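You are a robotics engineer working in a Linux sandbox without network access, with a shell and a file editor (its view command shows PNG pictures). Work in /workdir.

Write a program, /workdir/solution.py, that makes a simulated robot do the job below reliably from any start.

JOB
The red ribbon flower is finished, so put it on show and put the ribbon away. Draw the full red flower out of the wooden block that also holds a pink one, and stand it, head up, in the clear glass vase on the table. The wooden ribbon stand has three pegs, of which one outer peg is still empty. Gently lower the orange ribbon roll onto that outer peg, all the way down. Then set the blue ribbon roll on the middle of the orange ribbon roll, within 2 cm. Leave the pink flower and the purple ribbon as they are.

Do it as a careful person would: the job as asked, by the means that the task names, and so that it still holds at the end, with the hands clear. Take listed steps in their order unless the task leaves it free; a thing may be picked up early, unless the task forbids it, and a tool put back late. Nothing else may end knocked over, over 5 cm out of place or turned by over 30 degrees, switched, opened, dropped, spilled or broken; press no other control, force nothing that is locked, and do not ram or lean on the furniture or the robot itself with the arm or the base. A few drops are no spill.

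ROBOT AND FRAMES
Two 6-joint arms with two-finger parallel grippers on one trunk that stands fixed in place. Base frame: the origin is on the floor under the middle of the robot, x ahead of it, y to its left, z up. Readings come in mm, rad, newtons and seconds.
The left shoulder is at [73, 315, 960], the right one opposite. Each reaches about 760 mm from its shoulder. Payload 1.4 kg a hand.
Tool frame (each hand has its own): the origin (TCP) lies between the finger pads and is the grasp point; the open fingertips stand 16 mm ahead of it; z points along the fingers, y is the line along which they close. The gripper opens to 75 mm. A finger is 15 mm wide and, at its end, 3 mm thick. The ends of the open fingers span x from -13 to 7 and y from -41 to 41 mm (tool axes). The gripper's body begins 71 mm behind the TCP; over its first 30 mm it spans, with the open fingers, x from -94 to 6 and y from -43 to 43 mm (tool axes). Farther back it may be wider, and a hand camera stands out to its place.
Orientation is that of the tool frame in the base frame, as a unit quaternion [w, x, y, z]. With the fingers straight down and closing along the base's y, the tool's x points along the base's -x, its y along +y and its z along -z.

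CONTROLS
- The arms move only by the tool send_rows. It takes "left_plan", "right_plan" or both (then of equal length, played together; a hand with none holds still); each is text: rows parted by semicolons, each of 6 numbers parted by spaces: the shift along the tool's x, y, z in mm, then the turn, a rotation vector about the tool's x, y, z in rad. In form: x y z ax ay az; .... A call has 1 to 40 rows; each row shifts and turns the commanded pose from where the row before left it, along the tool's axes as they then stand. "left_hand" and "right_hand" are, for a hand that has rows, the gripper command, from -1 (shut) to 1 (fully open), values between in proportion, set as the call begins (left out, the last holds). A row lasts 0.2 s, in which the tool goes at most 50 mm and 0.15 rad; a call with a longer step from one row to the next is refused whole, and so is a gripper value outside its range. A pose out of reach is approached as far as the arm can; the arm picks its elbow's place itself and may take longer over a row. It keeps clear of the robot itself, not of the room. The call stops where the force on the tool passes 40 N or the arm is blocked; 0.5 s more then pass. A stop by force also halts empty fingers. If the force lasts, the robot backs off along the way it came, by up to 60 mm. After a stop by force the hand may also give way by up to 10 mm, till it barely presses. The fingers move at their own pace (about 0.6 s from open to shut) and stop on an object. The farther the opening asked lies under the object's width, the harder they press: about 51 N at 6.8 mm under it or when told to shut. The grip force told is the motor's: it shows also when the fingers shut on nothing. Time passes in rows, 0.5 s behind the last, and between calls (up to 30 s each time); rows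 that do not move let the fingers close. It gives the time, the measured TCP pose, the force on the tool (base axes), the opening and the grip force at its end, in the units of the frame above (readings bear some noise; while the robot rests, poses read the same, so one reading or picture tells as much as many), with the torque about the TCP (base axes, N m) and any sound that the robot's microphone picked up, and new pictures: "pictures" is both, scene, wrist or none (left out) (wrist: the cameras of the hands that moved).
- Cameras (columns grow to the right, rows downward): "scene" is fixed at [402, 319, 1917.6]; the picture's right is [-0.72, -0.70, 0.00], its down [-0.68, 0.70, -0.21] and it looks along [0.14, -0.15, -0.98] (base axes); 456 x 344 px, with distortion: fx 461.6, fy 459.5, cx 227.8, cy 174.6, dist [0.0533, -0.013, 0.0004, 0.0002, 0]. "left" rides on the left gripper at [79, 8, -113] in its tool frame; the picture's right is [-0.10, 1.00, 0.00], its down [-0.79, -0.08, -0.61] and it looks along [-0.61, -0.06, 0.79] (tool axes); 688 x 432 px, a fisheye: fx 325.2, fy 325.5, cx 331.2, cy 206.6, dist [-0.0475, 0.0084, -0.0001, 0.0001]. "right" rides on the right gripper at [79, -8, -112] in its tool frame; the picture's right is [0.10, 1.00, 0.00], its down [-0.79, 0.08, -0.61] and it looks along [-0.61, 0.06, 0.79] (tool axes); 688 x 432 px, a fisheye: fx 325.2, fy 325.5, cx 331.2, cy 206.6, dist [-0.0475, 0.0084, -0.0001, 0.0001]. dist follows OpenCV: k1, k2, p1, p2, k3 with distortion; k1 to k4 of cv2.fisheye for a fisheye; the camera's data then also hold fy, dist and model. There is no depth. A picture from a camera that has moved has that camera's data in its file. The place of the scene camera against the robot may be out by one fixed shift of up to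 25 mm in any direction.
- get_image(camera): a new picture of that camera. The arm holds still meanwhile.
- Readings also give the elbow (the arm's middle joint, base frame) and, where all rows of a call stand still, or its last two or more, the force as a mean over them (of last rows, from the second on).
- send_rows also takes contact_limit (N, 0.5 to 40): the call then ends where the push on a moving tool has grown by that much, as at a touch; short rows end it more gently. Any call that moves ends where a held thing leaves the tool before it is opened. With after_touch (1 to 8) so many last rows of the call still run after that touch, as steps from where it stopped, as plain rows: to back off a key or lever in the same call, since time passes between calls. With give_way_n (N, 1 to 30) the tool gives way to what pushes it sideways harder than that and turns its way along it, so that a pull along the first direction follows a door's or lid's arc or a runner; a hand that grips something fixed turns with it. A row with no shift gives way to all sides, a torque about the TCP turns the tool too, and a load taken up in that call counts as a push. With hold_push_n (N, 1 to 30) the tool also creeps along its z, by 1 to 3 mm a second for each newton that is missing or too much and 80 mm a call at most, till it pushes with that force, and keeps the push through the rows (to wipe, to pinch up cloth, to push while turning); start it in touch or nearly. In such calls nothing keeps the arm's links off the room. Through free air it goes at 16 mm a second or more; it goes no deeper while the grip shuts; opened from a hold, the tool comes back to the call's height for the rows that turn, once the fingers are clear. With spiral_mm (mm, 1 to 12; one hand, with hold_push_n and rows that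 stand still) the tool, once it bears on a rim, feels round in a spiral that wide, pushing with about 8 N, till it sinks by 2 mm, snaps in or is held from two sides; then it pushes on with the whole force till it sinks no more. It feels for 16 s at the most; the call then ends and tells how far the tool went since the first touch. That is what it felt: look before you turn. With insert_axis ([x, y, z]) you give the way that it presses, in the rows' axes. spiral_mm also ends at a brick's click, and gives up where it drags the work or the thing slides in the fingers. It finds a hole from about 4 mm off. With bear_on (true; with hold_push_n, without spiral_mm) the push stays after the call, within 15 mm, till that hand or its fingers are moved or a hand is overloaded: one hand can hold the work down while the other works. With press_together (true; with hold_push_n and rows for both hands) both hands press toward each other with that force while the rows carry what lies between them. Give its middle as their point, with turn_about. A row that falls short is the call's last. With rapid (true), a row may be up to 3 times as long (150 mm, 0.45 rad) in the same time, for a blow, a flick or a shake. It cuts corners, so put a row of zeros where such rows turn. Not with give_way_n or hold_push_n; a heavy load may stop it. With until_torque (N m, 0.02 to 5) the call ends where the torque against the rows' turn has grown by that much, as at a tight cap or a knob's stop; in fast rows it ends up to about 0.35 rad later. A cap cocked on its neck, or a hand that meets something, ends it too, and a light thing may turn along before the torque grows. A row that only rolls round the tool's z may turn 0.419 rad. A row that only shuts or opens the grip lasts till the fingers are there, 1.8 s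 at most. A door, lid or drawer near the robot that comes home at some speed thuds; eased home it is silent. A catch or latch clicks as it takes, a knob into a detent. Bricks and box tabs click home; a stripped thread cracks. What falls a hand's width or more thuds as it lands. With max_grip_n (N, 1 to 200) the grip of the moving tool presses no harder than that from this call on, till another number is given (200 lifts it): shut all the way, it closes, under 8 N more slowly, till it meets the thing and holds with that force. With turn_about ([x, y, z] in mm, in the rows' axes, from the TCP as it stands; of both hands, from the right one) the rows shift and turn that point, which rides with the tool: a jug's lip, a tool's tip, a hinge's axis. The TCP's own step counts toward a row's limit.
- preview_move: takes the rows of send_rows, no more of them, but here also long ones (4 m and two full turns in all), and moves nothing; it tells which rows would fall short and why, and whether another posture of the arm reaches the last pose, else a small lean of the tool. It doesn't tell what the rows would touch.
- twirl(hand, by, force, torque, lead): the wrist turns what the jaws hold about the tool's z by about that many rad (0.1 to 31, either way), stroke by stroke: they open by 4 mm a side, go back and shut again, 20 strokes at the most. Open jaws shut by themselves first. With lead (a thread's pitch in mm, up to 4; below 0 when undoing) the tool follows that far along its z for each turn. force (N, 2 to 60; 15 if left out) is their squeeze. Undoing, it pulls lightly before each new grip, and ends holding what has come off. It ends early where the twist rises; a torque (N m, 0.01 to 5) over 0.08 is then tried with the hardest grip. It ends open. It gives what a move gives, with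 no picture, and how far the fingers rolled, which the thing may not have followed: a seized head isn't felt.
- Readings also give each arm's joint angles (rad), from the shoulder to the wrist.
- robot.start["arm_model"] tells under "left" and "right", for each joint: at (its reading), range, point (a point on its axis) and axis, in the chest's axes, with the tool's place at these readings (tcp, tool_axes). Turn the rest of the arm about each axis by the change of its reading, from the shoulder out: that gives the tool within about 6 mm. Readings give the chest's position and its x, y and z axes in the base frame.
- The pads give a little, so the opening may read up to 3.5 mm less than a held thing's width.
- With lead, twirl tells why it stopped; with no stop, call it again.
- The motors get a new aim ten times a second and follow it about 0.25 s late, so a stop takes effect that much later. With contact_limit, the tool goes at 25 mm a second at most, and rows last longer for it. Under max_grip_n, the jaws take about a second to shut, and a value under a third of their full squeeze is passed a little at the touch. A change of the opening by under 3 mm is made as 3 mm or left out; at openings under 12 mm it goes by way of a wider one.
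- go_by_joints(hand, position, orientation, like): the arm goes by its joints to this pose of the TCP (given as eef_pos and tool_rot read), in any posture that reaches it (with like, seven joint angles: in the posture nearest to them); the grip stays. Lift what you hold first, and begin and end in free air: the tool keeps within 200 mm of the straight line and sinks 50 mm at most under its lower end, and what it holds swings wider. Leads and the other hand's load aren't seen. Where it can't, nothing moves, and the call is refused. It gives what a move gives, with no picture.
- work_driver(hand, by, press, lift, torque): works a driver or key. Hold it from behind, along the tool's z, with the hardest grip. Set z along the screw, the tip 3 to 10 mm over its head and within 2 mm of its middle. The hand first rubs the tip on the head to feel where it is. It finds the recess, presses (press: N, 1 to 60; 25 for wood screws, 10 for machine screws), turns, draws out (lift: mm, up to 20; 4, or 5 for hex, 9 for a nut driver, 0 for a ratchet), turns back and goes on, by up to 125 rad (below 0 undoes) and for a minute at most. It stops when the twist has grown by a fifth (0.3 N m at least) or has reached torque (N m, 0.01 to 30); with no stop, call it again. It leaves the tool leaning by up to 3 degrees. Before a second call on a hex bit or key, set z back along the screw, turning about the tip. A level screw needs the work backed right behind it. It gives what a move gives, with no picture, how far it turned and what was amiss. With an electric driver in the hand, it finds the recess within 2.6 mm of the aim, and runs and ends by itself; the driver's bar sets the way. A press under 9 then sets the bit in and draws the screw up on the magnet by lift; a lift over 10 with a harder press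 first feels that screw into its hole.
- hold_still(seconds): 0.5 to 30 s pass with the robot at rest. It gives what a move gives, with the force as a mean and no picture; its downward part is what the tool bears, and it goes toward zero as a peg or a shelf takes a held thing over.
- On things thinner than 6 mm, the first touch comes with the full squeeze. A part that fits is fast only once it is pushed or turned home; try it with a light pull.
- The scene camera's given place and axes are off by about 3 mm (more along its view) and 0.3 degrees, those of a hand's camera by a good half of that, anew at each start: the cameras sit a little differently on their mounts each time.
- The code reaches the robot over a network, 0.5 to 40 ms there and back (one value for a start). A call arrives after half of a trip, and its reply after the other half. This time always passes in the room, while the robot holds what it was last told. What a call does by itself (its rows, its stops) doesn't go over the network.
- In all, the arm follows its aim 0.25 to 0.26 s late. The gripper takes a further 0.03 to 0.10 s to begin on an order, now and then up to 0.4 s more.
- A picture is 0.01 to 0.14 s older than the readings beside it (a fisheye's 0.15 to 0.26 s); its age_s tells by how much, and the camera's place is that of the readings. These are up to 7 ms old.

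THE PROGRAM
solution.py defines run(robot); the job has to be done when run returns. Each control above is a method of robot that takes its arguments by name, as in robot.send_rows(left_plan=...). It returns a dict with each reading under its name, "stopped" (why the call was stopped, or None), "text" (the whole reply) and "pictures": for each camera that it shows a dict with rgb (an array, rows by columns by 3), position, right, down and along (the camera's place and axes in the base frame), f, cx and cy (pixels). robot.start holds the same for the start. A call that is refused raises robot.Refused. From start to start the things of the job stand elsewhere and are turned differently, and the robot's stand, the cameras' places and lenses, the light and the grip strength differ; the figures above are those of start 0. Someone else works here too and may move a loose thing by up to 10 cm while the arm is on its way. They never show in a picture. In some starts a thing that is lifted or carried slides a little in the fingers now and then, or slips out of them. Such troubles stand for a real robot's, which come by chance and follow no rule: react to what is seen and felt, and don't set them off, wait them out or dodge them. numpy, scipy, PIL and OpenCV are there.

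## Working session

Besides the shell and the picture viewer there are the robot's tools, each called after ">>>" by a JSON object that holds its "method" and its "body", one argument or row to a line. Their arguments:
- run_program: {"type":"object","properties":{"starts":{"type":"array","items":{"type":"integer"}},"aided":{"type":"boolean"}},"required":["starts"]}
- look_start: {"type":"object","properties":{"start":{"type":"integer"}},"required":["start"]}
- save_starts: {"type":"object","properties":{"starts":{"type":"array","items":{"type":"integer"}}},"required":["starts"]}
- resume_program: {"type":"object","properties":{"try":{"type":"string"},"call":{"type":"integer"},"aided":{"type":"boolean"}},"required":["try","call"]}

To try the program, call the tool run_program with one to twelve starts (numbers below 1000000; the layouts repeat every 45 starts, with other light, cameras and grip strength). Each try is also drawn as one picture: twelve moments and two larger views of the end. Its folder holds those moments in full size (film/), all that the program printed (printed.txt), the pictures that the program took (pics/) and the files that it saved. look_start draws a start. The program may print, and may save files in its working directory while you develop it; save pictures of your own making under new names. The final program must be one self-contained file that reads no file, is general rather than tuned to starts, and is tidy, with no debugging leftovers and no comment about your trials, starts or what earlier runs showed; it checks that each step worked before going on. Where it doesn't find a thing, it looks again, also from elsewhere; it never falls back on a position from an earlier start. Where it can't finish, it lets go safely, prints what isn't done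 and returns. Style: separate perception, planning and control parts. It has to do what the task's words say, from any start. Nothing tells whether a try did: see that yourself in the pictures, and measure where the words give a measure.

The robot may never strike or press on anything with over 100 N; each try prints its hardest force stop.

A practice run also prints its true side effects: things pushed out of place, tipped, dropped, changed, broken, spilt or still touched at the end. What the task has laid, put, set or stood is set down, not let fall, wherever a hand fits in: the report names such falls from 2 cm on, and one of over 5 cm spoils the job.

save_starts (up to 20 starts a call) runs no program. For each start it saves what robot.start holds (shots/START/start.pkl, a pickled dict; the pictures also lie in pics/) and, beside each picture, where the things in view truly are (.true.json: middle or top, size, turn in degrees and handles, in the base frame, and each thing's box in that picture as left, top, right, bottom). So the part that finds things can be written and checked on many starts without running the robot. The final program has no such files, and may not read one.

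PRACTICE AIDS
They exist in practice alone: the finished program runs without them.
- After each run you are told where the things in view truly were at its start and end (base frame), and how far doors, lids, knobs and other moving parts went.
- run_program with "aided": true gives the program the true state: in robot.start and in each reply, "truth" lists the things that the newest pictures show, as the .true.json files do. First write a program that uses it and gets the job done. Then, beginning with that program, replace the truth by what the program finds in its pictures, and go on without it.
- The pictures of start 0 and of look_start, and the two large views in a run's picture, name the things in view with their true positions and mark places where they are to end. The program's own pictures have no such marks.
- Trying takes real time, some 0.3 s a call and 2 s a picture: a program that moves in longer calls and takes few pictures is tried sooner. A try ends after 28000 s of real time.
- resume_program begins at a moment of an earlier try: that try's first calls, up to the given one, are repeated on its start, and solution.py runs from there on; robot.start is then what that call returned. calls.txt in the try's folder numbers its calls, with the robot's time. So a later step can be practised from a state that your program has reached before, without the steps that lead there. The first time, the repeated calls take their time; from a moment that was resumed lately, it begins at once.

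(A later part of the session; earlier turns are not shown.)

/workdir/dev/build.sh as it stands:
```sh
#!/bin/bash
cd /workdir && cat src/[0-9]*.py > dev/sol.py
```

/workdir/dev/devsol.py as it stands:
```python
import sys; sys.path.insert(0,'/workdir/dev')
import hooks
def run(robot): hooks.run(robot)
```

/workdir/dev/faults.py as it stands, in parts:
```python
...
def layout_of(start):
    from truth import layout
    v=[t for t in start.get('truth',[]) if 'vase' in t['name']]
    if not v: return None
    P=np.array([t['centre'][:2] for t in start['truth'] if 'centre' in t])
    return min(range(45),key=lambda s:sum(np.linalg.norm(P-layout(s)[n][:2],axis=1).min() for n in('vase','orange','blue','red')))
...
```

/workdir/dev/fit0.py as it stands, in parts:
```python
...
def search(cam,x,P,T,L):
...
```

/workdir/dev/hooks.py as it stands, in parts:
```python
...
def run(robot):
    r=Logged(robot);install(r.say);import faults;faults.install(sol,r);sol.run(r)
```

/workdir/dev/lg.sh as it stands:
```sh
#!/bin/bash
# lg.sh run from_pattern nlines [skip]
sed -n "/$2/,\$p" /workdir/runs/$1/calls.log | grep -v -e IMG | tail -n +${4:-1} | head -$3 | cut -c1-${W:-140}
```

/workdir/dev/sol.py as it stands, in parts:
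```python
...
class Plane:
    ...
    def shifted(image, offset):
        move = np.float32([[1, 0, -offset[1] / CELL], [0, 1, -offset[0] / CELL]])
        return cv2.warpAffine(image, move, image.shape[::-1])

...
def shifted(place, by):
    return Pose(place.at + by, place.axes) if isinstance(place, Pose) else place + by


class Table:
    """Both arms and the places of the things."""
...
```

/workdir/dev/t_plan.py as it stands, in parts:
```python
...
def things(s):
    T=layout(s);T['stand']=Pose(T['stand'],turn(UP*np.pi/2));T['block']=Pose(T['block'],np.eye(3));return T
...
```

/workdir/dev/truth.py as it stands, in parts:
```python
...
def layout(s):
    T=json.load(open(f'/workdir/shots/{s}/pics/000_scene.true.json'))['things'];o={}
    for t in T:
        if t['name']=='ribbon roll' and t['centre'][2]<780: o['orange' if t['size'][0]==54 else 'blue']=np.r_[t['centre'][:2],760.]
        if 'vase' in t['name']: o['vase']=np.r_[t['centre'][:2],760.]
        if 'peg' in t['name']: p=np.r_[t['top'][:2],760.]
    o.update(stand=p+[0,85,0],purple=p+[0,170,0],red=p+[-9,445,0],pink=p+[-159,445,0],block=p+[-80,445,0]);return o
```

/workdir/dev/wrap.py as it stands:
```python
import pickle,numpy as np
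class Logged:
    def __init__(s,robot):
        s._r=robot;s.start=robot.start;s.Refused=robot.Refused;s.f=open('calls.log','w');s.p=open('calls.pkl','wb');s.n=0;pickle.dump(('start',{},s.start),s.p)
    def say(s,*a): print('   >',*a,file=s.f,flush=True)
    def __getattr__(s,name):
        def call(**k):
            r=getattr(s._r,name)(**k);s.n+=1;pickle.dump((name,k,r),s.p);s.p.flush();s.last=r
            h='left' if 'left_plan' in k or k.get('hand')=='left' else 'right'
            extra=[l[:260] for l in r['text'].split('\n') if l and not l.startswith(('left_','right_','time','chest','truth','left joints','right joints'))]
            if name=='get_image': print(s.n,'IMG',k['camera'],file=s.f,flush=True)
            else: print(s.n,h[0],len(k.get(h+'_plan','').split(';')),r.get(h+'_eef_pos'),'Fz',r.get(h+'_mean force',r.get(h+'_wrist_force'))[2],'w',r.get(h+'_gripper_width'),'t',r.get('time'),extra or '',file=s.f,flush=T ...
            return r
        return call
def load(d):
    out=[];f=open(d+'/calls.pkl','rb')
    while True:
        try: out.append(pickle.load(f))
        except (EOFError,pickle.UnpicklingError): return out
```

```bash
cd /workdir && cat >> dev/faults.py <<'E'

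def install_moves(sol,r):
    """dev only: shifts what the program believes, as if the thing had been moved right after that picture"""
    from truth import layout
    L=layout_of(r.start);F=json.load(open('/workdir/dev/moves.json')).get(str(L),[])
    if not F: return
    r.say('MOVES',F);count={}
    G={'block':('block','red','pink'),'stand':('stand','purple')}
    def due(kind,name):
        count[kind,name]=count.get((kind,name),0)+1
        for f in F:
            if f[:3]==[kind,name,count[kind,name]]: r.say('MOVED',f);return np.array([f[3],f[4],0.])
    def shift(things,name,by):
        for n in G.get(name,(name,)):
            if n in things: things[n]=sol.shifted(things[n],by)
    lr=sol.Table.look_round
    def look_round(s,*needed):
        lr(s,*needed)
        for n in ('block','vase','stand','orange','blue'):
            if n in needed or n=='stand' and 'orange' in needed:
                by=due('survey',n)
                if by is not None: shift(s.things,n,by)
    sol.Table.look_round=look_round
    sr=sol.see_roll
    def see_roll(table,hand,view,name,guess=None):
        x=sr(table,hand,view,name,guess);by=due('seen',name)
        if by is not None: shift(table.things,name,by);x=sol.shifted(x,by)
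        return x
    sol.see_roll=see_roll
    ls=sol.locate_stem
    def locate_stem(table,hand):
        x=ls(table,hand);by=due('seen','block')
        if by is not None: shift(table.things,'block',by);x=x[0]+by,x[1]+by
        return x
    sol.locate_stem=locate_stem
    lrim=sol.locate_rim
    def locate_rim(table,*a):
        x=lrim(table,*a);by=due('seen','vase')
        if by is not None: shift(table.things,'vase',by);x=x+by
        return x
    sol.locate_rim=locate_rim
    lst=sol.locate_stand
    def locate_stand(table,*a):
        x=lst(table,*a);by=due('seen','stand')
        if by is not None: shift(table.things,'stand',by)
        return x
    sol.locate_stand=locate_stand
E
sed -i 's/faults.install(sol,r);/faults.install(sol,r);faults.install_moves(sol,r);/' dev/hooks.py; echo '{}' > dev/moves.json; cd dev; python -c "
from truth import layout
for s in (1,2,3,4,5,7,8,9): print(s,{k:v[:2].astype(int).tolist() for k,v in layout(s).items() if k not in('purple',)})"; cat truth.py | head -30
```

```text
1 {'vase': [522, 49], 'orange': [483, -401], 'blue': [483, -111], 'stand': [580, -180], 'red': [571, 180], 'pink': [421, 180], 'block': [500, 180]}
2 {'vase': [641, 175], 'orange': [458, -218], 'blue': [496, 25], 'stand': [630, -30], 'red': [621, 330], 'pink': [471, 330], 'block': [550, 330]}
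3 {'vase': [631, 123], 'orange': [530, -298], 'blue': [506, -80], 'stand': [630, -130], 'red': [621, 230], 'pink': [471, 230], 'block': [550, 230]}
4 {'vase': [551, 219], 'orange': [487, -242], 'blue': [374, 12], 'stand': [530, -30], 'red': [521, 330], 'pink': [371, 330], 'block': [450, 330]}
5 {'vase': [485, 7], 'orange': [406, -371], 'blue': [364, -237], 'stand': [530, -230], 'red': [521, 130], 'pink': [371, 130], 'block': [450, 130]}
7 {'vase': [668, 173], 'orange': [518, -164], 'blue': [542, -53], 'stand': [680, -80], 'red': [671, 280], 'pink': [521, 280], 'block': [600, 280]}
8 {'vase': [622, 17], 'orange': [542, -447], 'blue': [506, -223], 'stand': [630, -230], 'red': [621, 130], 'pink': [471, 130], 'block': [550, 130]}
9 {'vase': [531, 92], 'orange': [539, -279], 'blue': [580, -87], 'stand': [680, -80], 'red': [671, 280], 'pink': [521, 280], 'block': [600, 280]}
import json,numpy as np
def layout(s):
    T=json.load(open(f'/workdir/shots/{s}/pics/000_scene.true.json'))['things'];o={}
    for t in T:
        if t['name']=='ribbon roll' and t['centre'][2]<780: o['orange' if t['size'][0]==54 else 'blue']=np.r_[t['centre'][:2],760.]
        if 'vase' in t['name']: o['vase']=np.r_[t['centre'][:2],760.]
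        if 'peg' in t['name']: p=np.r_[t['top'][:2],760.]
    o.update(stand=p+[0,85,0],purple=p+[0,170,0],red=p+[-9,445,0],pink=p+[-159,445,0],block=p+[-80,445,0]);return o
```

```bash
cd /workdir && cat > dev/moves.json <<'E'
{"2":[["survey","block",1,0,90],["survey","vase",1,-80,-30],["survey","stand",1,-70,-60],["survey","orange",1,40,-90],["survey","blue",1,0,90]],
 "3":[["seen","block",1,-40,70],["seen","vase",1,-70,-30],["seen","stand",1,-60,-60],["seen","orange",1,-20,-80],["seen","blue",1,-10,80]],
 "4":[["seen","block",1,20,25],["seen","vase",1,25,-28],["seen","stand",1,25,-20],["seen","orange",1,30,10],["seen","blue",2,0,28]],
 "5":[["survey","block",1,25,25],["seen","vase",1,-35,0],["seen","stand",2,0,40],["seen","orange",2,-35,-10],["seen","blue",3,20,10]]}
E
cp solution.py dev/safe_solution.py; cp dev/devsol.py solution.py; dev/build.sh; OMP_NUM_THREADS=1 python dev/replay.py 028_start84 | tail -1
```

```text
replayed 142 of 142
```

>>> {"method": "run_program", "body": {
  "starts": [2,3,49,5],
  "aided": true
}}

```text
start 2: the program ran to its end; ended at 231 s after 131 calls; force stops 0; side effects: bloom pink petal was pushed out of place; bloom pink petal was pushed out of place; picture: runs/033_start2/film.png
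truly, at the start (base frame, mm): finished flower middle [621.0, 330.0, 868.0], turned -90.0 degrees; glass vase middle [641.0, 175.0, 825.0], turned -75.0 degrees; ribbon roll middle [458.0, -218.0, 772.0], turned -93.0 degrees; third ribbon stand peg top [630.0, -115.0, 776.0], turned -90.0 degrees; ribbon roll middle [496.0, 25.0, 772.0], turned 95.0 degrees; glued petal middle [439.0, 333.0, 954.0], its own corners [[446.0, 341.0, 949.0], [431.0, 343.0, 963.0], [429.0, 326.0, 962.0], [445.0, 324.0, 949.0]], 84% lying open; ribbon end middle [483.0, -219.0, 773.0], its own corners [[464.0, -245.0, 760.0], [475.0, -188.0, 760.0], [475.0, -188.0, 785.0], [464.0, -245.0, 785.0]], 16% lying open; glued petal middle [455.0, 356.0, 954.0], its own corners [[465.0, 353.0, 949.0], [458.0, 368.0, 962.0], [443.0, 361.0, 962.0], [450.0, 346.0, 949.0]], 84% lying open; glued petal middle [476.0, 304.0, 955.0], its own corners [[466.0, 307.0, 950.0], [471.0, 292.0, 964.0], [487.0, 298.0, 965.0], [482.0, 313.0, 951.0]], 81% lying open; glued petal middle [466.0, 350.0, 966.0], its own corners [[474.0, 347.0, 959.0], [473.0, 353.0, 979.0], [457.0, 353.0, 978.0], [458.0, 346.0, 958.0]], 42% lying open; glued petal middle [483.0, 353.0, 955.0], its own corners [[486.0, 342.0, 951.0], [495.0, 355.0, 965.0], [482.0, 365.0, 964.0], [473.0, 352.0, 950.0]], 78% lying open; glued petal middle [486.0, 330.0, 967.0], its own corners [[483.0, 322.0, 959.0], [489.0, 322.0, 979.0], [488.0, 338.0, 979.0], [483.0, 338.0, 959.0]], 37% lying open; glued petal middle [495.0, 326.0, 956.0], its own corners [[487.0, 319.0, 950.0], [502.0, 317.0, 965.0], [504.0, 333.0, 966.0], [490.0, 335.0, 950.0]], 80% lying open; flower stand middle [550.0, 330.0, 785.0], turned -90.0 degrees; glued petal middle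 [589.0, 334.0, 954.0], its own corners [[596.0, 341.0, 949.0], [581.0, 343.0, 963.0], [579.0, 327.0, 962.0], [595.0, 325.0, 949.0]], 83% lying open; glued petal middle [599.0, 307.0, 953.0], its own corners [[597.0, 317.0, 948.0], [587.0, 304.0, 960.0], [600.0, 294.0, 961.0], [610.0, 307.0, 948.0]], 85% lying open
truly, at the end (base frame, mm): finished flower middle [617.0, 331.0, 868.0], turned -93.0 degrees; glass vase middle [641.0, 175.0, 825.0], turned -75.0 degrees; ribbon roll middle [632.0, -115.0, 788.0], turned -66.0 degrees; third ribbon stand peg top [631.0, -115.0, 776.0], turned -90.0 degrees; ribbon roll middle [631.0, -116.0, 813.0], turned 82.0 degrees; glued petal middle [444.0, 373.0, 951.0], its own corners [[455.0, 372.0, 947.0], [445.0, 386.0, 958.0], [432.0, 376.0, 958.0], [442.0, 362.0, 947.0]], 88% lying open; glued petal middle [456.0, 371.0, 964.0], its own corners [[466.0, 369.0, 957.0], [463.0, 376.0, 976.0], [447.0, 372.0, 975.0], [449.0, 365.0, 956.0]], 47% lying open; glued petal middle [434.0, 348.0, 953.0], its own corners [[440.0, 356.0, 947.0], [424.0, 356.0, 961.0], [425.0, 339.0, 962.0], [442.0, 340.0, 949.0]], 85% lying open; glued petal middle [442.0, 347.0, 965.0], its own corners [[443.0, 355.0, 956.0], [437.0, 355.0, 976.0], [440.0, 339.0, 977.0], [447.0, 339.0, 958.0]], 45% lying open; glued petal middle [473.0, 376.0, 953.0], its own corners [[478.0, 366.0, 949.0], [484.0, 382.0, 962.0], [468.0, 388.0, 961.0], [463.0, 374.0, 947.0]], 85% lying open; glued petal middle [480.0, 357.0, 966.0], its own corners [[478.0, 347.0, 960.0], [484.0, 351.0, 979.0], [481.0, 367.0, 977.0], [476.0, 363.0, 958.0]], 40% lying open; glued petal middle [452.0, 324.0, 955.0], its own corners [[447.0, 333.0, 949.0], [440.0, 319.0, 964.0], [456.0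, 313.0, 964.0], [462.0, 328.0, 951.0]], 80% lying open; glued petal middle [464.0, 327.0, 963.0], its own corners [[456.0, 333.0, 959.0], [456.0, 318.0, 972.0], [472.0, 315.0, 967.0], [472.0, 334.0, 957.0]], 82% lying open; glued petal middle [491.0, 354.0, 940.0], its own corners [[483.0, 346.0, 940.0], [501.0, 348.0, 931.0], [504.0, 361.0, 942.0], [483.0, 361.0, 948.0]], 83% lying open; finished flower middle [467.0, 345.0, 868.0], turned -77.0 degrees; glued petal middle [472.0, 324.0, 938.0], its own corners [[466.0, 328.0, 949.0], [468.0, 310.0, 937.0], [480.0, 317.0, 928.0], [478.0, 335.0, 939.0]], 77% lying open
Trouble: the red flower's stem is not seen
Trouble: the block is not where it was
Trouble: the block is not where it was
Trouble: the block is not where it was
Not done: the red flower is not in the vase.

start 3: the program ran to its end; ended at 361 s after 223 calls; force stops 0; side effects: none; picture: runs/033_start3/film.png
truly, at the start (base frame, mm): finished flower middle [621.0, 230.0, 868.0], turned -90.0 degrees; glass vase middle [631.0, 123.0, 825.0], turned -15.0 degrees; ribbon roll middle [530.0, -298.0, 772.0], turned 159.0 degrees; third ribbon stand peg top [630.0, -215.0, 776.0], turned -90.0 degrees; ribbon roll middle [506.0, -80.0, 772.0], turned -158.0 degrees; glued petal middle [439.0, 233.0, 954.0], its own corners [[446.0, 241.0, 949.0], [431.0, 243.0, 963.0], [429.0, 226.0, 962.0], [445.0, 224.0, 949.0]], 84% lying open; ribbon end middle [522.0, -321.0, 773.0], its own corners [[502.0, -295.0, 760.0], [554.0, -323.0, 760.0], [554.0, -324.0, 785.0], [502.0, -295.0, 785.0]], 14% lying open; glued petal middle [455.0, 256.0, 954.0], its own corners [[465.0, 253.0, 949.0], [458.0, 268.0, 962.0], [443.0, 261.0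, 962.0], [450.0, 246.0, 949.0]], 84% lying open; glued petal middle [446.0, 230.0, 965.0], its own corners [[450.0, 238.0, 958.0], [443.0, 238.0, 977.0], [443.0, 222.0, 977.0], [450.0, 222.0, 958.0]], 44% lying open; finished flower middle [471.0, 230.0, 868.0], turned -90.0 degrees; glued petal middle [466.0, 250.0, 966.0], its own corners [[474.0, 247.0, 959.0], [473.0, 253.0, 979.0], [457.0, 253.0, 978.0], [458.0, 246.0, 958.0]], 42% lying open; glued petal middle [451.0, 206.0, 954.0], its own corners [[448.0, 216.0, 948.0], [439.0, 204.0, 963.0], [453.0, 194.0, 963.0], [462.0, 208.0, 950.0]], 82% lying open; glued petal middle [483.0, 253.0, 955.0], its own corners [[486.0, 242.0, 951.0], [495.0, 255.0, 965.0], [482.0, 265.0, 964.0], [473.0, 252.0, 950.0]], 78% lying open; glued petal middle [465.0, 211.0, 966.0], its own corners [[457.0, 214.0, 958.0], [456.0, 208.0, 978.0], [472.0, 207.0, 979.0], [474.0, 213.0, 959.0]], 38% lying open; glued petal middle [476.0, 204.0, 955.0], its own corners [[466.0, 207.0, 950.0], [471.0, 192.0, 964.0], [487.0, 198.0, 965.0], [482.0, 213.0, 951.0]], 81% lying open; glued petal middle [486.0, 230.0, 967.0], its own corners [[483.0, 222.0, 959.0], [489.0, 222.0, 979.0], [488.0, 238.0, 979.0], [483.0, 238.0, 959.0]], 37% lying open
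truly, at the end (base frame, mm): finished flower middle [647.0, 127.0, 858.0], turned -14.0 degrees; glass vase middle [631.0, 123.0, 825.0], turned -15.0 degrees; ribbon roll middle [637.0, -216.0, 788.0], turned 125.0 degrees; third ribbon stand peg top [636.0, -215.0, 776.0], turned -89.0 degrees; ribbon roll middle [636.0, -216.0, 813.0], turned 166.0 degrees; glued petal middle [454.0, 256.0, 954.0], its own corners [[465.0, 253.0, 949.0], [458.0, 268.0, 962.0], [443.0, 261.0, 962.0], [450.0, 246.0, 949.0]], 86% lying open; glued petal middle [439.0, 233.0, 954.0], its own corners [[446.0, 241.0, 949.0], [431.0, 243.0, 963.0], [428.0, 226.0, 962.0], [445.0, 224.0, 949.0]], 86% lying open; glued petal middle [466.0, 250.0, 966.0], its own corners [[474.0, 247.0, 959.0], [473.0, 253.0, 979.0], [457.0, 253.0, 978.0], [458.0, 246.0, 958.0]], 41% lying open; glued petal middle [446.0, 230.0, 965.0], its own corners [[450.0, 238.0, 958.0], [443.0, 238.0, 977.0], [443.0, 222.0, 977.0], [450.0, 222.0, 958.0]], 44% lying open; glued petal middle [483.0, 253.0, 955.0], its own corners [[486.0, 242.0, 951.0], [495.0, 255.0, 965.0], [481.0, 265.0, 964.0], [473.0, 252.0, 950.0]], 77% lying open; glued petal middle [451.0, 206.0, 954.0], its own corners [[448.0, 216.0, 948.0], [439.0, 204.0, 963.0], [453.0, 194.0, 963.0], [462.0, 208.0, 950.0]], 83% lying open; glued petal middle [486.0, 230.0, 967.0], its own corners [[483.0, 222.0, 959.0], [489.0, 222.0, 979.0], [488.0, 238.0, 979.0], [483.0, 238.0, 959.0]], 38% lying open; glued petal middle [465.0, 211.0, 966.0], its own corners [[457.0, 214.0, 958.0], [456.0, 208.0, 978.0], [472.0, 207.0, 979.0], [474.0, 213.0, 959.0]], 39% lying open; finished flower middle [470.0, 230.0, 868.0], turned -90.0 degrees; glued petal middle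 [494.0, 226.0, 956.0], its own corners [[487.0, 219.0, 950.0], [502.0, 217.0, 965.0], [504.0, 233.0, 966.0], [490.0, 235.0, 950.0]], 80% lying open; glued petal middle [476.0, 204.0, 955.0], its own corners [[466.0, 207.0, 950.0], [471.0, 192.0, 964.0], [487.0, 198.0, 965.0], [482.0, 213.0, 951.0]], 81% lying open
Trouble: the fingers do not meet the stem

start 49: the program ran to its end; ended at 306 s after 209 calls; force stops 0; side effects: none; picture: runs/033_start49/film.png
truly, at the start (base frame, mm): finished flower middle [521.0, 330.0, 868.0], turned -90.0 degrees; glass vase middle [551.0, 219.0, 825.0], turned 145.0 degrees; ribbon roll middle [487.0, -242.0, 772.0], turned 167.0 degrees; third ribbon stand peg top [530.0, -115.0, 776.0], turned -90.0 degrees; ribbon roll middle [374.0, 12.0, 772.0], turned -75.0 degrees; ribbon end middle [482.0, -266.0, 773.0], its own corners [[459.0, -244.0, 760.0], [514.0, -264.0, 760.0], [514.0, -264.0, 785.0], [459.0, -244.0, 785.0]], 16% lying open; glued petal middle [355.0, 356.0, 954.0], its own corners [[365.0, 353.0, 949.0], [358.0, 368.0, 962.0], [343.0, 361.0, 962.0], [350.0, 346.0, 949.0]], 84% lying open; glued petal middle [383.0, 353.0, 955.0], its own corners [[386.0, 342.0, 951.0], [395.0, 355.0, 965.0], [382.0, 365.0, 964.0], [373.0, 352.0, 950.0]], 78% lying open; glued petal middle [366.0, 350.0, 966.0], its own corners [[374.0, 347.0, 959.0], [373.0, 353.0, 979.0], [357.0, 353.0, 978.0], [358.0, 346.0, 958.0]], 42% lying open; glued petal middle [339.0, 333.0, 954.0], its own corners [[346.0, 341.0, 949.0], [331.0, 343.0, 963.0], [329.0, 326.0, 962.0], [345.0, 324.0, 949.0]], 84% lying open; finished flower middle [371.0, 330.0, 868.0], turned -90.0 degrees; glued petal middle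 [346.0, 330.0, 965.0], its own corners [[350.0, 338.0, 958.0], [343.0, 338.0, 977.0], [343.0, 322.0, 977.0], [350.0, 322.0, 958.0]], 44% lying open; glued petal middle [386.0, 330.0, 967.0], its own corners [[383.0, 322.0, 959.0], [389.0, 322.0, 979.0], [388.0, 338.0, 979.0], [383.0, 338.0, 959.0]], 37% lying open; glued petal middle [395.0, 326.0, 956.0], its own corners [[387.0, 319.0, 950.0], [402.0, 317.0, 965.0], [404.0, 333.0, 966.0], [390.0, 335.0, 950.0]], 80% lying open; glued petal middle [351.0, 306.0, 954.0], its own corners [[348.0, 316.0, 948.0], [339.0, 304.0, 963.0], [353.0, 294.0, 963.0], [362.0, 308.0, 950.0]], 82% lying open; glued petal middle [365.0, 311.0, 966.0], its own corners [[357.0, 314.0, 958.0], [356.0, 308.0, 978.0], [372.0, 307.0, 979.0], [374.0, 313.0, 959.0]], 38% lying open
truly, at the end (base frame, mm): finished flower middle [567.0, 222.0, 858.0], turned -49.0 degrees; glass vase middle [551.0, 219.0, 825.0], turned 145.0 degrees; ribbon roll middle [531.0, -116.0, 788.0], turned 107.0 degrees; third ribbon stand peg top [530.0, -115.0, 776.0], turned -90.0 degrees; ribbon roll middle [530.0, -114.0, 813.0], turned -43.0 degrees; glued petal middle [354.0, 356.0, 954.0], its own corners [[365.0, 353.0, 949.0], [358.0, 368.0, 962.0], [343.0, 361.0, 962.0], [350.0, 346.0, 949.0]], 86% lying open; glued petal middle [339.0, 333.0, 954.0], its own corners [[346.0, 341.0, 949.0], [331.0, 343.0, 963.0], [328.0, 326.0, 962.0], [345.0, 324.0, 949.0]], 85% lying open; glued petal middle [366.0, 350.0, 966.0], its own corners [[374.0, 347.0, 959.0], [373.0, 353.0, 979.0], [357.0, 352.0, 978.0], [358.0, 346.0, 958.0]], 42% lying open; glued petal middle [383.0, 353.0, 955.0], its own corners [[386.0, 342.0, 951.0], [395.0, 355.0, 965.0], [381.0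, 365.0, 964.0], [373.0, 352.0, 950.0]], 78% lying open; glued petal middle [351.0, 306.0, 954.0], its own corners [[348.0, 316.0, 948.0], [339.0, 304.0, 963.0], [353.0, 294.0, 963.0], [362.0, 308.0, 950.0]], 83% lying open; glued petal middle [386.0, 330.0, 967.0], its own corners [[383.0, 322.0, 959.0], [389.0, 322.0, 979.0], [388.0, 338.0, 979.0], [383.0, 338.0, 959.0]], 37% lying open; glued petal middle [365.0, 311.0, 966.0], its own corners [[357.0, 314.0, 958.0], [356.0, 308.0, 978.0], [372.0, 307.0, 979.0], [374.0, 313.0, 959.0]], 39% lying open; glued petal middle [395.0, 326.0, 956.0], its own corners [[387.0, 319.0, 950.0], [402.0, 317.0, 965.0], [404.0, 333.0, 966.0], [390.0, 335.0, 950.0]], 80% lying open; finished flower middle [371.0, 330.0, 868.0], turned -90.0 degrees; glued petal middle [376.0, 304.0, 955.0], its own corners [[366.0, 307.0, 950.0], [371.0, 292.0, 964.0], [387.0, 298.0, 965.0], [382.0, 313.0, 951.0]], 81% lying open; flower stand middle [450.0, 330.0, 785.0], turned -90.0 degrees
Trouble: the orange roll is not seen resting on the peg

start 5: the program ran to its end; ended at 221 s after 155 calls; force stops 0; side effects: none; picture: runs/033_start5/film.png
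truly, at the start (base frame, mm): finished flower middle [521.0, 130.0, 868.0], turned -90.0 degrees; glass vase middle [485.0, 7.0, 825.0], turned 132.0 degrees; ribbon roll middle [406.0, -371.0, 772.0], turned 114.0 degrees; third ribbon stand peg top [530.0, -315.0, 776.0], turned -90.0 degrees; ribbon roll middle [364.0, -237.0, 772.0], turned -8.0 degrees; ribbon end middle [388.0, -223.0, 773.0], its own corners [[393.0, -241.0, 760.0], [379.0, -207.0, 760.0], [378.0, -207.0, 785.0], [393.0, -241.0, 785.0]], 18% lying open; ribbon end middle [384.0, -382.0, 773.0], its own corners [[388.0, -349.0, 760.0], [405.0, -406.0, 760.0], [405.0, -406.0, 785.0], [388.0, -349.0, 785.0]], 15% lying open; glued petal middle [383.0, 153.0, 955.0], its own corners [[386.0, 142.0, 951.0], [395.0, 155.0, 965.0], [382.0, 165.0, 964.0], [373.0, 152.0, 950.0]], 78% lying open; glued petal middle [355.0, 156.0, 954.0], its own corners [[365.0, 153.0, 949.0], [358.0, 168.0, 962.0], [343.0, 161.0, 962.0], [350.0, 146.0, 949.0]], 84% lying open; glued petal middle [366.0, 150.0, 966.0], its own corners [[374.0, 147.0, 959.0], [373.0, 153.0, 979.0], [357.0, 153.0, 978.0], [358.0, 146.0, 958.0]], 42% lying open; finished flower middle [371.0, 130.0, 868.0], turned -90.0 degrees; ribbon stand middle [530.0, -230.0, 807.0], turned -90.0 degrees; glued petal middle [395.0, 126.0, 956.0], its own corners [[387.0, 119.0, 950.0], [402.0, 117.0, 965.0], [404.0, 133.0, 966.0], [390.0, 135.0, 950.0]], 80% lying open; glued petal middle [386.0, 130.0, 967.0], its own corners [[383.0, 122.0, 959.0], [389.0, 122.0, 979.0], [388.0, 138.0, 979.0], [383.0, 138.0, 959.0]], 37% lying open; glued petal middle [339.0, 133.0, 954.0], its own corners [[346.0, 141.0, 949.0], [331.0, 143.0, 963.0], [329.0, 126.0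, 962.0], [345.0, 124.0, 949.0]], 84% lying open; glued petal middle [505.0, 156.0, 953.0], its own corners [[515.0, 153.0, 949.0], [508.0, 168.0, 962.0], [493.0, 161.0, 961.0], [500.0, 147.0, 948.0]], 86% lying open
truly, at the end (base frame, mm): finished flower middle [479.0, 12.0, 858.0], turned -12.0 degrees; glass vase middle [469.0, -1.0, 825.0], turned 126.0 degrees; ribbon roll middle [533.0, -315.0, 788.0], turned 128.0 degrees; third ribbon stand peg top [531.0, -315.0, 776.0], turned -90.0 degrees; ribbon roll middle [533.0, -315.0, 813.0], turned 25.0 degrees; glued petal middle [355.0, 156.0, 954.0], its own corners [[365.0, 153.0, 949.0], [358.0, 168.0, 962.0], [343.0, 161.0, 962.0], [350.0, 146.0, 949.0]], 85% lying open; glued petal middle [366.0, 150.0, 966.0], its own corners [[374.0, 147.0, 959.0], [373.0, 153.0, 979.0], [357.0, 153.0, 978.0], [358.0, 146.0, 958.0]], 42% lying open; glued petal middle [339.0, 133.0, 954.0], its own corners [[346.0, 141.0, 949.0], [331.0, 143.0, 963.0], [329.0, 126.0, 962.0], [345.0, 124.0, 949.0]], 84% lying open; glued petal middle [383.0, 153.0, 955.0], its own corners [[386.0, 142.0, 951.0], [395.0, 155.0, 965.0], [382.0, 165.0, 964.0], [373.0, 152.0, 950.0]], 78% lying open; glued petal middle [346.0, 130.0, 965.0], its own corners [[350.0, 138.0, 958.0], [343.0, 138.0, 977.0], [343.0, 122.0, 977.0], [350.0, 122.0, 958.0]], 44% lying open; finished flower middle [371.0, 130.0, 868.0], turned -90.0 degrees; glued petal middle [386.0, 130.0, 967.0], its own corners [[383.0, 122.0, 959.0], [389.0, 122.0, 979.0], [388.0, 138.0, 979.0], [383.0, 138.0, 959.0]], 37% lying open; ribbon end middle [512.0, -331.0, 789.0], its own corners [[510.0, -299.0, 776.0], [537.0, -351.0, 776.0], [537.0, -351.0, 801.0], [510.0, -299.0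, 801.0]], 16% lying open; glued petal middle [351.0, 106.0, 954.0], its own corners [[348.0, 116.0, 948.0], [339.0, 104.0, 963.0], [353.0, 94.0, 963.0], [362.0, 108.0, 950.0]], 82% lying open; glued petal middle [395.0, 126.0, 956.0], its own corners [[387.0, 119.0, 950.0], [402.0, 117.0, 965.0], [404.0, 133.0, 966.0], [390.0, 135.0, 950.0]], 80% lying open; glued petal middle [365.0, 111.0, 966.0], its own corners [[357.0, 114.0, 958.0], [356.0, 108.0, 978.0], [372.0, 107.0, 979.0], [374.0, 113.0, 959.0]], 38% lying open
```

```bash
cd /workdir && W=200 dev/lg.sh 033_start2 MOVES 48 | grep -v offs; cat dev/q2.py
```

```text
   > MOVES [['survey', 'block', 1, 0, 90], ['survey', 'vase', 1, -80, -30], ['survey', 'stand', 1, -70, -60], ['survey', 'orange', 1, 40, -90], ['survey', 'blue', 1, 0, 90]]
1 l 5 [309.2, 302.7, 886.8] Fz 0.25 w 15.1 t 2.2 
2 l 4 [309.5, 303.4, 985.4] Fz -2.9 w 15.1 t 3.5 
3 l 9 [228.7, 480.1, 1016.2] Fz -2.0 w 15.1 t 5.8 
4 l 5 [228.7, 479.8, 1017.2] Fz -1.71 w 74.7 t 7.8 
5 r 5 [398.1, -300.7, 884.2] Fz -0.1 w 15.1 t 9.7 
6 r 4 [396.8, -300.4, 985.6] Fz -2.3 w 15.1 t 11.0 
7 r 9 [231.7, -482.4, 1018.4] Fz 0.7 w 15.1 t 13.3 
8 r 5 [230.7, -481.3, 1018.0] Fz 1.49 w 75.1 t 15.2 
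   > survey orange[ 458. -214.  760.] blue[492.  24. 760.] vase[634. 172. 760.] pink[462. 326. 760.] purple[624.  54. 760.] stand[625.4 -30.6 760. ] yaw 90 block[548. 324. 760.] yaw -0 red[610. 324. 7
   > MOVED ['survey', 'block', 1, 0, 90]
   > MOVED ['survey', 'vase', 1, -80, -30]
   > plan_flower left
   > == draw_flower
10 l 23 [512.2, 290.6, 901.9] Fz 2.8 w 74.7 t 22.9 
   > fit_near at [567.2 404.6 738.5] lean [-6.7 26.7] yaw 1 sup 0.63
   > find_stem None
   > TROUBLE the red flower's stem is not seen
12 l 26 [195.9, 602.1, 1088.9] Fz 1.5 w 74.7 t 29.3 
   > survey orange[ 454. -214.  760.] blue[492.  24. 760.] vase[634. 172. 760.] pink[458. 346. 760.] purple[624.  54. 760.] stand[625.4 -30.6 760. ] yaw 90 block[544. 330. 760.] yaw -3 red[608. 324. 7
   > plan_flower left
   > == draw_flower
14 l 26 [475.8, 183.1, 958.5] Fz 2.8 w 74.7 t 37.4 
   > fit_near at [557.9 324.3 803.7] lean [ 0.2 10.8] yaw 10 sup 0.34
   > TROUBLE the block is not where it was
16 l 26 [197.3, 602.4, 1090.2] Fz 1.1 w 74.7 t 43.8 
   > survey orange[ 454. -214.  760.] blue[492.  24. 760.] vase[634. 172. 760.] pink[458. 346. 760.] purple[626.  54. 760.] stand[625.4 -30.6 760. ] yaw 90 block[544. 330. 760.] yaw -3 red[608. 324. 7
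   > plan_flower left
   > == draw_flower
18 l 26 [475.7, 184.4, 958.4] Fz 2.2 w 74.7 t 51.8 
   > fit_near at [559.5 342.7 797.3] lean [0.8 6.6] yaw 10 sup 0.37
   > TROUBLE the block is not where it was
20 l 26 [196.1, 601.7, 1089.9] Fz 2.1 w 74.7 t 58.1 
   > survey orange[ 454. -214.  760.] blue[492.  24. 760.] vase[634. 172. 760.] pink[458. 346. 760.] purple[626.  54. 760.] stand[625.4 -30.6 760. ] yaw 90 block[544. 330. 760.] yaw -3 red[608. 324. 7
   > plan_flower left
   > == draw_flower
22 l 26 [476.7, 184.7, 957.7] Fz 2.9 w 74.7 t 65.9 
   > fit_near at [516.7 317.6 779.5] lean [-1.7 -1.5] yaw -0 sup 0.09
   > TROUBLE the block is not where it was
24 l 26 [196.8, 600.6, 1087.5] Fz -3.2 w 74.7 t 72.1 
   > survey orange[ 454. -214.  760.] blue[492.  24. 760.] vase[634. 172. 760.] pink[458. 346. 760.] purple[626.  54. 760.] stand[625.4 -30.6 760. ] yaw 90 block[544. 330. 760.] yaw -3 red[608. 324. 7
   > MOVED ['survey', 'stand', 1, -70, -60]
   > MOVED ['survey', 'orange', 1, 40, -90]
   > plan_roll ('right', np.float64(0.5934119456780721))
   > == locate_stand orange
26 r 16 [485.4, -189.0, 924.1] Fz 1.1 w 75.1 t 78.7 
   > fit_near at [ 566.2 -104.6  798.5] lean [-43.8   5.1] yaw 88 sup 0.26
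import sys; sys.path.insert(0,'/workdir/dev')
from util import *
from wrap import load
ims=[]
for run,ns in eval(sys.argv[1]):
    C=load('/workdir/runs/'+run)
    for n in ns:
        name,k,r=C[n];im=r['pictures'][k['camera']]['rgb'][::-1,::-1,::-1]
        im=np.ascontiguousarray(im[20:280,190:520]) if k['camera']!='scene' and len(sys.argv)<4 else np.ascontiguousarray(cv2.resize(im,(660,414)))
        if len(sys.argv)<4: im=cv2.resize(im,None,fx=1.3,fy=1.3,interpolation=cv2.INTER_CUBIC)
        cv2.putText(im,f'{run} {n}',(3,12),0,0.45,(0,255,255),1);ims.append(im)
mont(ims,int(sys.argv[2]))
```

View /workdir/runs/033_start2/film.png

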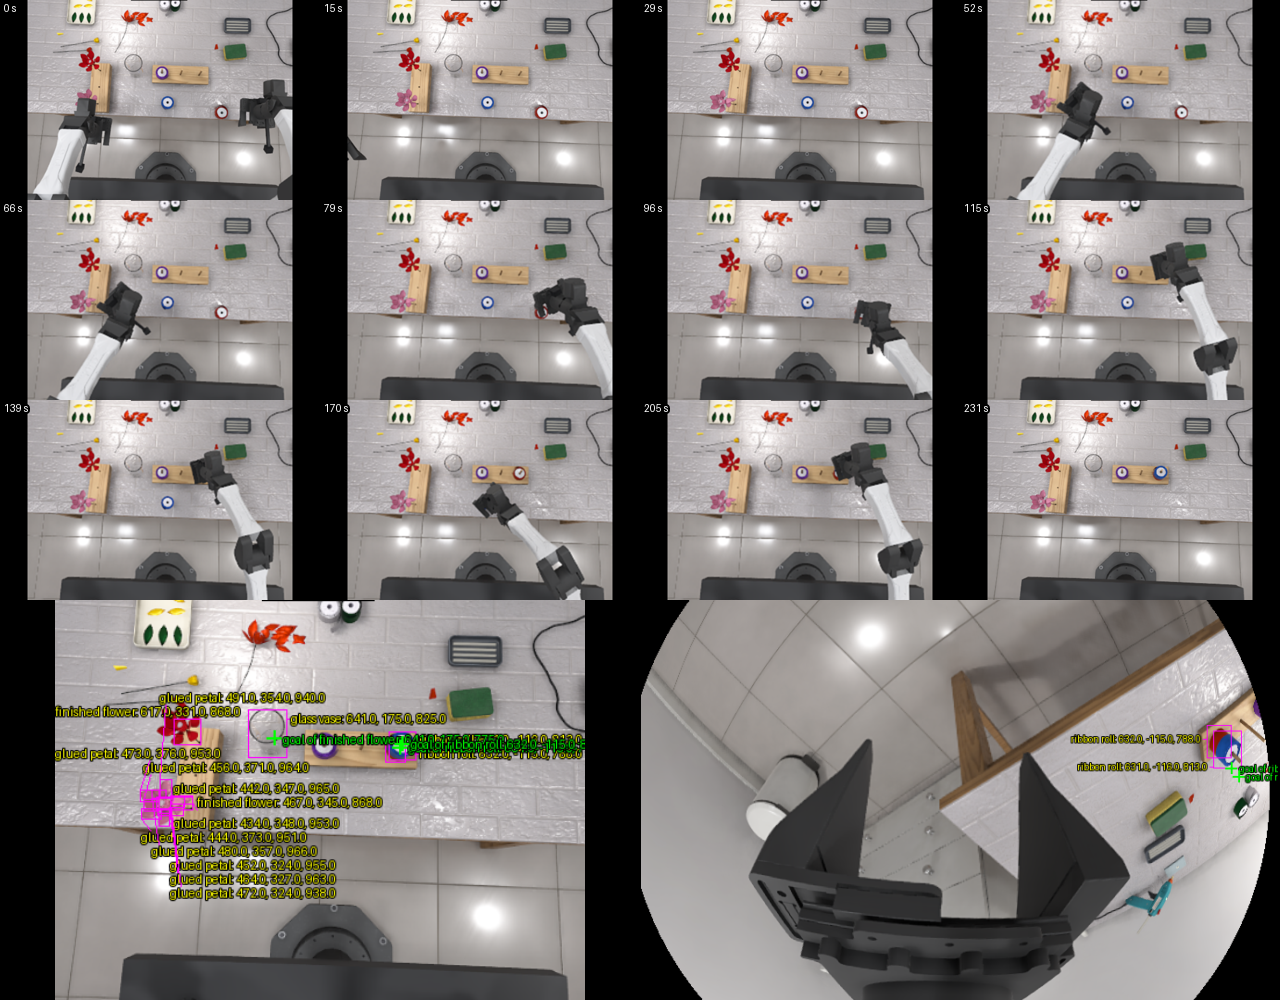

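```bash
cd /workdir && W=150 dev/lg.sh 033_start5 '== stand_flower' 30 | grep -v offs; echo; grep -n -e MOVED -e TROUBLE -e '==' -e rests runs/033_start49/calls.log | cut -c1-100 | tr -s ' ' | tr '\n' ';'
```

```text
   > == stand_flower
   > == locate_rim
29 l 22 [414.1, -2.9, 1000.6] Fz 1.1 w 1.1 t 45.9 
   > fit_near at [488.8   7.6 756.2] lean [-1.3  0.4] yaw 0 sup 0.61
   > MOVED ['seen', 'vase', 1, -35, 0]
31 l 14 [473.9, 14.2, 1033.2] Fz -0.6 w 1.1 t 49.6 
   > find_stem (array([ 469.7,   14.9, 1021.7]), array([458.9,  11.6, 967.9]))
33 l 27 [467.3, 17.2, 1006.3] Fz 0.3 w 1.1 t 52.9 ["stopped in row 13 (left hand): the force on the tool changed by as much as was asked; the commande
34 l 21 [468.6, 16.2, 1006.4] Fz 0.0 w 1.1 t 55.0 ["stopped in row 8 (left hand): the force on the tool changed by as much as was asked; the commanded
35 l 21 [472.2, 5.7, 913.0] Fz 2.1 w 1.1 t 59.7 
   > find_glass [450.6  -1.8 880.8]
37 l 7 [461.4, 1.6, 891.1] Fz 1.3 w 1.1 t 62.3 
38 l 7 [461.1, -1.1, 890.9] Fz 5.5 w 1.1 t 64.2 
39 l 7 [461.5, -1.3, 890.9] Fz 6.6 w 1.1 t 66.2 
40 l 7 [461.4, -1.5, 890.9] Fz 9.0 w 1.1 t 68.1 
41 l 5 [461.0, -6.8, 891.7] Fz 8.54 w 20.0 t 69.8 
42 l 7 [448.7, 4.9, 896.9] Fz -1.6 w 20.2 t 71.7 
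43 l 7 [382.0, -16.4, 904.8] Fz -2.3 w 20.2 t 73.7 
   > find_head_over_vase [505.8  40.1 760. ]
45 l 31 [212.4, 465.4, 969.5] Fz 1.6 w 20.2 t 80.6 
   > survey orange[ 380. -384.  760.] blue[ 342. -254.  760.] vase[446. -22. 760.] pink[346. 108. 760.] purple[ 504. -162.  760.] stand[ 503.4 -248.6 
   > plan_roll ('right', np.float64(0.5934119456780721))
   > == locate_stand orange
47 r 14 [430.9, -344.4, 920.7] Fz 0.5 w 74.8 t 86.3 
   > fit_near at [ 539.6 -231.8  766.7] lean [-3.   0.8] yaw 91 sup 0.81
   > == pick_roll orange
49 r 5 [430.7, -344.3, 920.5] Fz 1.72 w 74.8 t 88.7 
50 r 8 [343.1, -373.1, 862.4] Fz -0.4 w 74.8 t 90.8 

13: > == draw_flower;19: > MOVED ['seen', 'block', 1, 20, 25];40: > == stand_flower;41: > == locate_rim;46: > MOVED ['seen', 'vase', 1, 25, -28];54: > == locate_rim;77: > == locate_stand orange;82: > MOVED ['seen', 'stand', 1, 25, -20];83: > == pick_roll orange;89: > MOVED ['seen', 'orange', 1, 30, 10];119: > == come_over_peg;126: > == line_up (0, 0);145: > == slide_down (0, 0);206: > rests_on_peg False;207: > TROUBLE the orange roll is not seen resting on the peg;212: > == locate_stand orange;217: > == pick_roll orange;241: > == come_over_peg;248: > == line_up (0, 0);267: > == slide_down (0, 0);328: > rests_on_peg True;333: > == locate_stand blue;338: > == pick_roll blue;348: > MOVED ['seen', 'blue', 2, 0, 28];375: > == come_over_peg;382: > == line_up (0, 0);407: > == slide_down (0, 0);474: > rests_on_peg True;
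```

```bash
cd /workdir && sed -n 190,240p runs/033_start49/calls.log | grep -v -e offs -e IMG | cut -c1-190; sed -n 40,76p runs/033_start49/calls.log | grep -v -e offs -e IMG | cut -c1-110
```

```text
   > M h -73.5 shift [-0.9  0.2] by [-0.   0.1] lag [1.1 1.3 6.9] held [ 9.9  0.2 22.7]
97 r 3 [527.0, -202.4, 802.8] Fz 2.0 w 52.8 t 151.9 
   > fit_near at [ 529.2 -115.4  760.3] lean [ 2.6 -1.6] yaw 91 sup 0.24
   > fit_held_roll at [ 530.5 -199.8  777.5] lean [ 0.1 -0.1] yaw 138 sup 0.77
   > M h -77.0 shift [-0.1  0.1] by [-0.  -0.1] lag [0.9 1.1 6.4] held [ 9.9  0.5 22.6]
99 r 2 [527.0, -202.6, 801.8] Fz 1.4 w 52.8 t 153.1 
   > fit_near at [ 529.4 -115.   760.3] lean [ 2.7 -1.6] yaw 91 sup 0.23
   > fit_held_roll at [ 530.6 -199.5  776.3] lean [ 0.  -0.1] yaw 138 sup 0.77
   > M h -78.2 shift [-0.2 -0.2] by [-0.1 -0. ] lag [0.9 0.8 7.4] held [ 9.7  0.9 23. ]
101 r 5 [526.4, -202.5, 800.5] Fz 1.64 w 74.9 t 155.0 
102 r 6 [506.9, -218.6, 853.1] Fz -0.6 w 74.9 t 156.8 
   > fit_near at [ 525.7 -120.6  766.9] lean [ 4.4 -0.4] yaw 90 sup 0.30
   > fit_roll at [ 535.8 -201.7  773.1] lean [ 1.5 11.2] yaw -68 sup 0.13
   > rests_on_peg False
   > TROUBLE the orange roll is not seen resting on the peg
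104 r 17 [228.8, -479.6, 1019.2] Fz -2.1 w 74.9 t 161.3 
   > survey orange[ 530. -186.  760.] blue[372.  24. 760.] vase[544. 228. 760.] pink[362. 340. 760.] purple[526.  68. 760.] stand[525.4 -16.6 760. ] yaw 90 block[450.2 336.7 760. ] yaw 0 red
   > plan_roll ('right', np.float64(0.5585053606381855))
   > == locate_stand orange
106 r 17 [460.6, -120.6, 923.6] Fz 1.5 w 74.9 t 167.6 
   > fit_near at [530.4 -26.6 760.2] lean [ 0.2 -0.3] yaw 90 sup 0.80
   > == pick_roll orange
108 r 5 [460.5, -120.6, 923.5] Fz 1.25 w 74.9 t 169.9 
109 r 6 [512.4, -222.5, 865.4] Fz -1.0 w 74.9 t 171.6 
   > fit_roll at [ 534.8 -202.8  760.7] lean [ 0.3 -0.1] yaw 136 sup 0.90
111 r 2 [526.6, -218.7, 842.3] Fz 1.8 w 74.9 t 173.0 
   > fit_roll at [ 535.  -202.7  760.5] lean [ 0.  -0.2] yaw 136 sup 0.89
113 r 5 [527.9, -213.1, 813.0] Fz -0.1 w 74.9 t 174.7 
   > fit_roll at [ 534.6 -200.1  759.9] lean [-0.1  0. ] yaw 138 sup 0.88
115 r 4 [531.6, -204.1, 798.7] Fz 0.9 w 74.9 t 176.1 
   > fit_roll at [ 535.  -199.4  759.7] lean [-0.2  0. ] yaw 138 sup 0.85
117 r 3 [533.4, -204.1, 788.6] Fz 2.1 w 74.9 t 177.3 
118 r 2 [532.4, -205.5, 784.9] Fz 1.4 w 74.9 t 178.3 
119 r 5 [531.0, -205.4, 782.0] Fz 1.25 w 54.0 t 184.6 
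120 r 8 [527.4, -206.6, 823.5] Fz -2.4 w 54.0 t 186.7 
   > fit_held_roll at [ 529.9 -202.6  800.3] lean [0.7 0.5] yaw 142 sup 0.79
   > == stand_flower
   > == locate_rim
27 l 23 [498.0, 225.6, 988.3] Fz 2.7 w 0.8 t 46.0 
   > fit_near at [560.1 216.8 761.9] lean [-2.8  1.2] yaw 0 sup 0.80
   > MOVED ['seen', 'vase', 1, 25, -28]
29 l 13 [600.8, 190.7, 1037.9] Fz 1.4 w 0.8 t 49.5 
   > find_stem (array([ 597.6,  195.1, 1030.3]), array([587.4, 196.6, 976.2]))
31 l 28 [587.7, 189.5, 905.8] Fz 2.5 w 0.8 t 55.7 
   > find_glass None
33 l 12 [601.6, 187.1, 1038.5] Fz -2.8 w 0.8 t 59.3 
   > == locate_rim
34 l 11 [523.8, 201.9, 984.7] Fz 1.1 w 0.8 t 62.0 
   > fit_near at [557.2 221.5 759. ] lean [-1.9  0.3] yaw 0 sup 0.77
36 l 13 [574.5, 222.8, 1036.0] Fz 1.7 w 0.8 t 65.6 
   > find_stem (array([ 572.8,  227.1, 1026.2]), array([562.4, 224.9, 972.2]))
38 l 27 [561.0, 223.8, 911.5] Fz 2.4 w 0.8 t 71.6 
   > find_glass [555.1 220.2 889.8]
40 l 4 [559.6, 218.7, 895.6] Fz 2.1 w 0.8 t 73.6 
41 l 5 [560.4, 218.5, 890.6] Fz 2.2 w 0.8 t 75.1 
42 l 3 [560.4, 218.4, 888.4] Fz 1.8 w 0.8 t 76.2 
43 l 5 [560.2, 218.7, 887.8] Fz 1.09 w 19.8 t 77.9 
44 l 3 [558.8, 219.3, 895.4] Fz -1.8 w 19.8 t 79.0 
45 l 7 [494.6, 204.9, 919.7] Fz -3.4 w 19.8 t 81.0 
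   > find_head_over_vase [614.6 239.5 760. ]
47 l 24 [232.1, 478.4, 1022.3] Fz -0.7 w 19.8 t 86.5 
   > survey orange[ 482. -226.  760.] blue[372.  24. 760.] vase[544. 228. 760.] pink[362. 340. 760.] purple[52
   > plan_roll ('right', np.float64(0.5934119456780721))
```

```bash
cd /workdir && sed -n 119,192p runs/033_start49/calls.log | grep fit_near | cut -c1-110 | head -8; cat > dev/sups.py <<'E'
import sys,re,glob,os,numpy as np
from collections import defaultdict
S=defaultdict(list)
for run in sorted(glob.glob('/workdir/runs/*')):
    b=os.path.basename(run)
    if not any(b.startswith(a) for a in sys.argv[1:]) or not os.path.exists(run+'/calls.log'): continue
    ph=None;name=''
    for l in open(run+'/calls.log'):
        m=re.search(r'== (\w+) ?(orange|blue)?',l)
        if m: ph=m[1];name=m[2] or name
        m=re.search(r'fit_near at \[(.*?)\] lean \[(.*?)\].*sup (\S+)',l)
        if m: S[ph+' '+(name if ph not in('draw_flower','locate_rim') else '')].append((float(m[3]),np.hypot(*map(float,m[2].split())),float(m[1].split()[2])-760,b))
        m=re.search(r'fit_roll at \[(.*?)\] lean \[(.*?)\].*sup (\S+)',l)
        if m and ph=='pick_roll': S['roll '+name].append((float(m[3]),np.hypot(*map(float,m[2].split())),float(m[1].split()[2])-760,b))
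for k,v in S.items():
    a=np.array([x[:3] for x in v]);print('%-22s n %3d sup'%(k,len(v)),np.percentile(a[:,0],[0,1,5,50]).round(2),min(v)[3],'lean',np.percentile(a[:,1],[50,99,100]).round(1),'dz',np.percentile(a[:,2],[0,50,100]).round(0))
E
python dev/sups.py 024 025 026 028 030 031
```

```text
   > fit_near at [ 531.5 -111.1  759.6] lean [-0.3 -0.1] yaw 90 sup 0.79
   > fit_near at [ 531.9 -114.2  757.7] lean [-0.2 -0.4] yaw 90 sup 0.55
   > fit_near at [ 531.2 -114.3  757.9] lean [0.  0.2] yaw 90 sup 0.60
   > fit_near at [ 532.1 -114.7  757.8] lean [-0.2 -0.2] yaw 90 sup 0.54
   > fit_near at [ 532.  -114.6  757.5] lean [-0.1 -0.1] yaw 90 sup 0.57
   > fit_near at [ 532.1 -114.4  757.3] lean [-0.1 -0.1] yaw 90 sup 0.54
   > fit_near at [ 531.6 -115.2  758.8] lean [0.1 0.3] yaw 89 sup 0.50
   > fit_near at [ 531.1 -115.4  760.2] lean [-0.   0.4] yaw 89 sup 0.49
draw_flower            n  37 sup [0.93 0.93 0.93 0.99] 031_start135 lean [2.6 5.7 6.3] dz [-27.  -6.  14.]
locate_rim             n  33 sup [0.54 0.56 0.65 0.74] 024_start76 lean [2.6 5.  5.3] dz [-7. -0.  9.]
locate_stand orange    n  39 sup [0.78 0.78 0.79 0.86] 028_start88 lean [1.8 5.1 5.2] dz [-13.   1.  16.]
roll orange            n 159 sup [0.08 0.27 0.58 0.88] 030_start96 lean [0.4 3.8 5. ] dz [-4. -0.  3.]
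come_over_peg orange   n  34 sup [0.7  0.72 0.76 0.87] 030_start180 lean [0.2 0.9 0.9] dz [-9.  0.  4.]
line_up orange         n 238 sup [0.07 0.21 0.68 0.86] 028_start90 lean [0.1 3.6 3.8] dz [-26.   0.  24.]
slide_down orange      n 434 sup [0.05 0.15 0.47 0.76] 028_start90 lean [0.1 4.2 8.3] dz [-18.  -0.  15.]
lift_off orange        n  31 sup [0.25 0.39 0.74 0.91] 028_start90 lean [0.1 3.  3.3] dz [-10.   1.  14.]
locate_stand blue      n  32 sup [0.72 0.72 0.73 0.82] 028_start85 lean [0.2 0.5 0.5] dz [-3. -1.  3.]
roll blue              n 128 sup [0.73 0.74 0.79 0.9 ] 030_start90 lean [0.4 1.  1.3] dz [-3.  0.  4.]
come_over_peg blue     n  32 sup [0.53 0.54 0.64 0.8 ] 030_start180 lean [0.3 0.7 0.7] dz [-13.  -2.   1.]
line_up blue           n 165 sup [0.19 0.22 0.65 0.76] 031_start225 lean [0.1 2.3 2.8] dz [-3. -0.  5.]
slide_down blue        n 356 sup [0.26 0.33 0.4  0.67] 031_start225 lean [0.1 1.2 7.1] dz [-10.  -0.   3.]
lift_off blue          n  11 sup [0.73 0.73 0.74 0.78] 031_start225 lean [0.2 0.7 0.7] dz [-0.  1.  4.]
```

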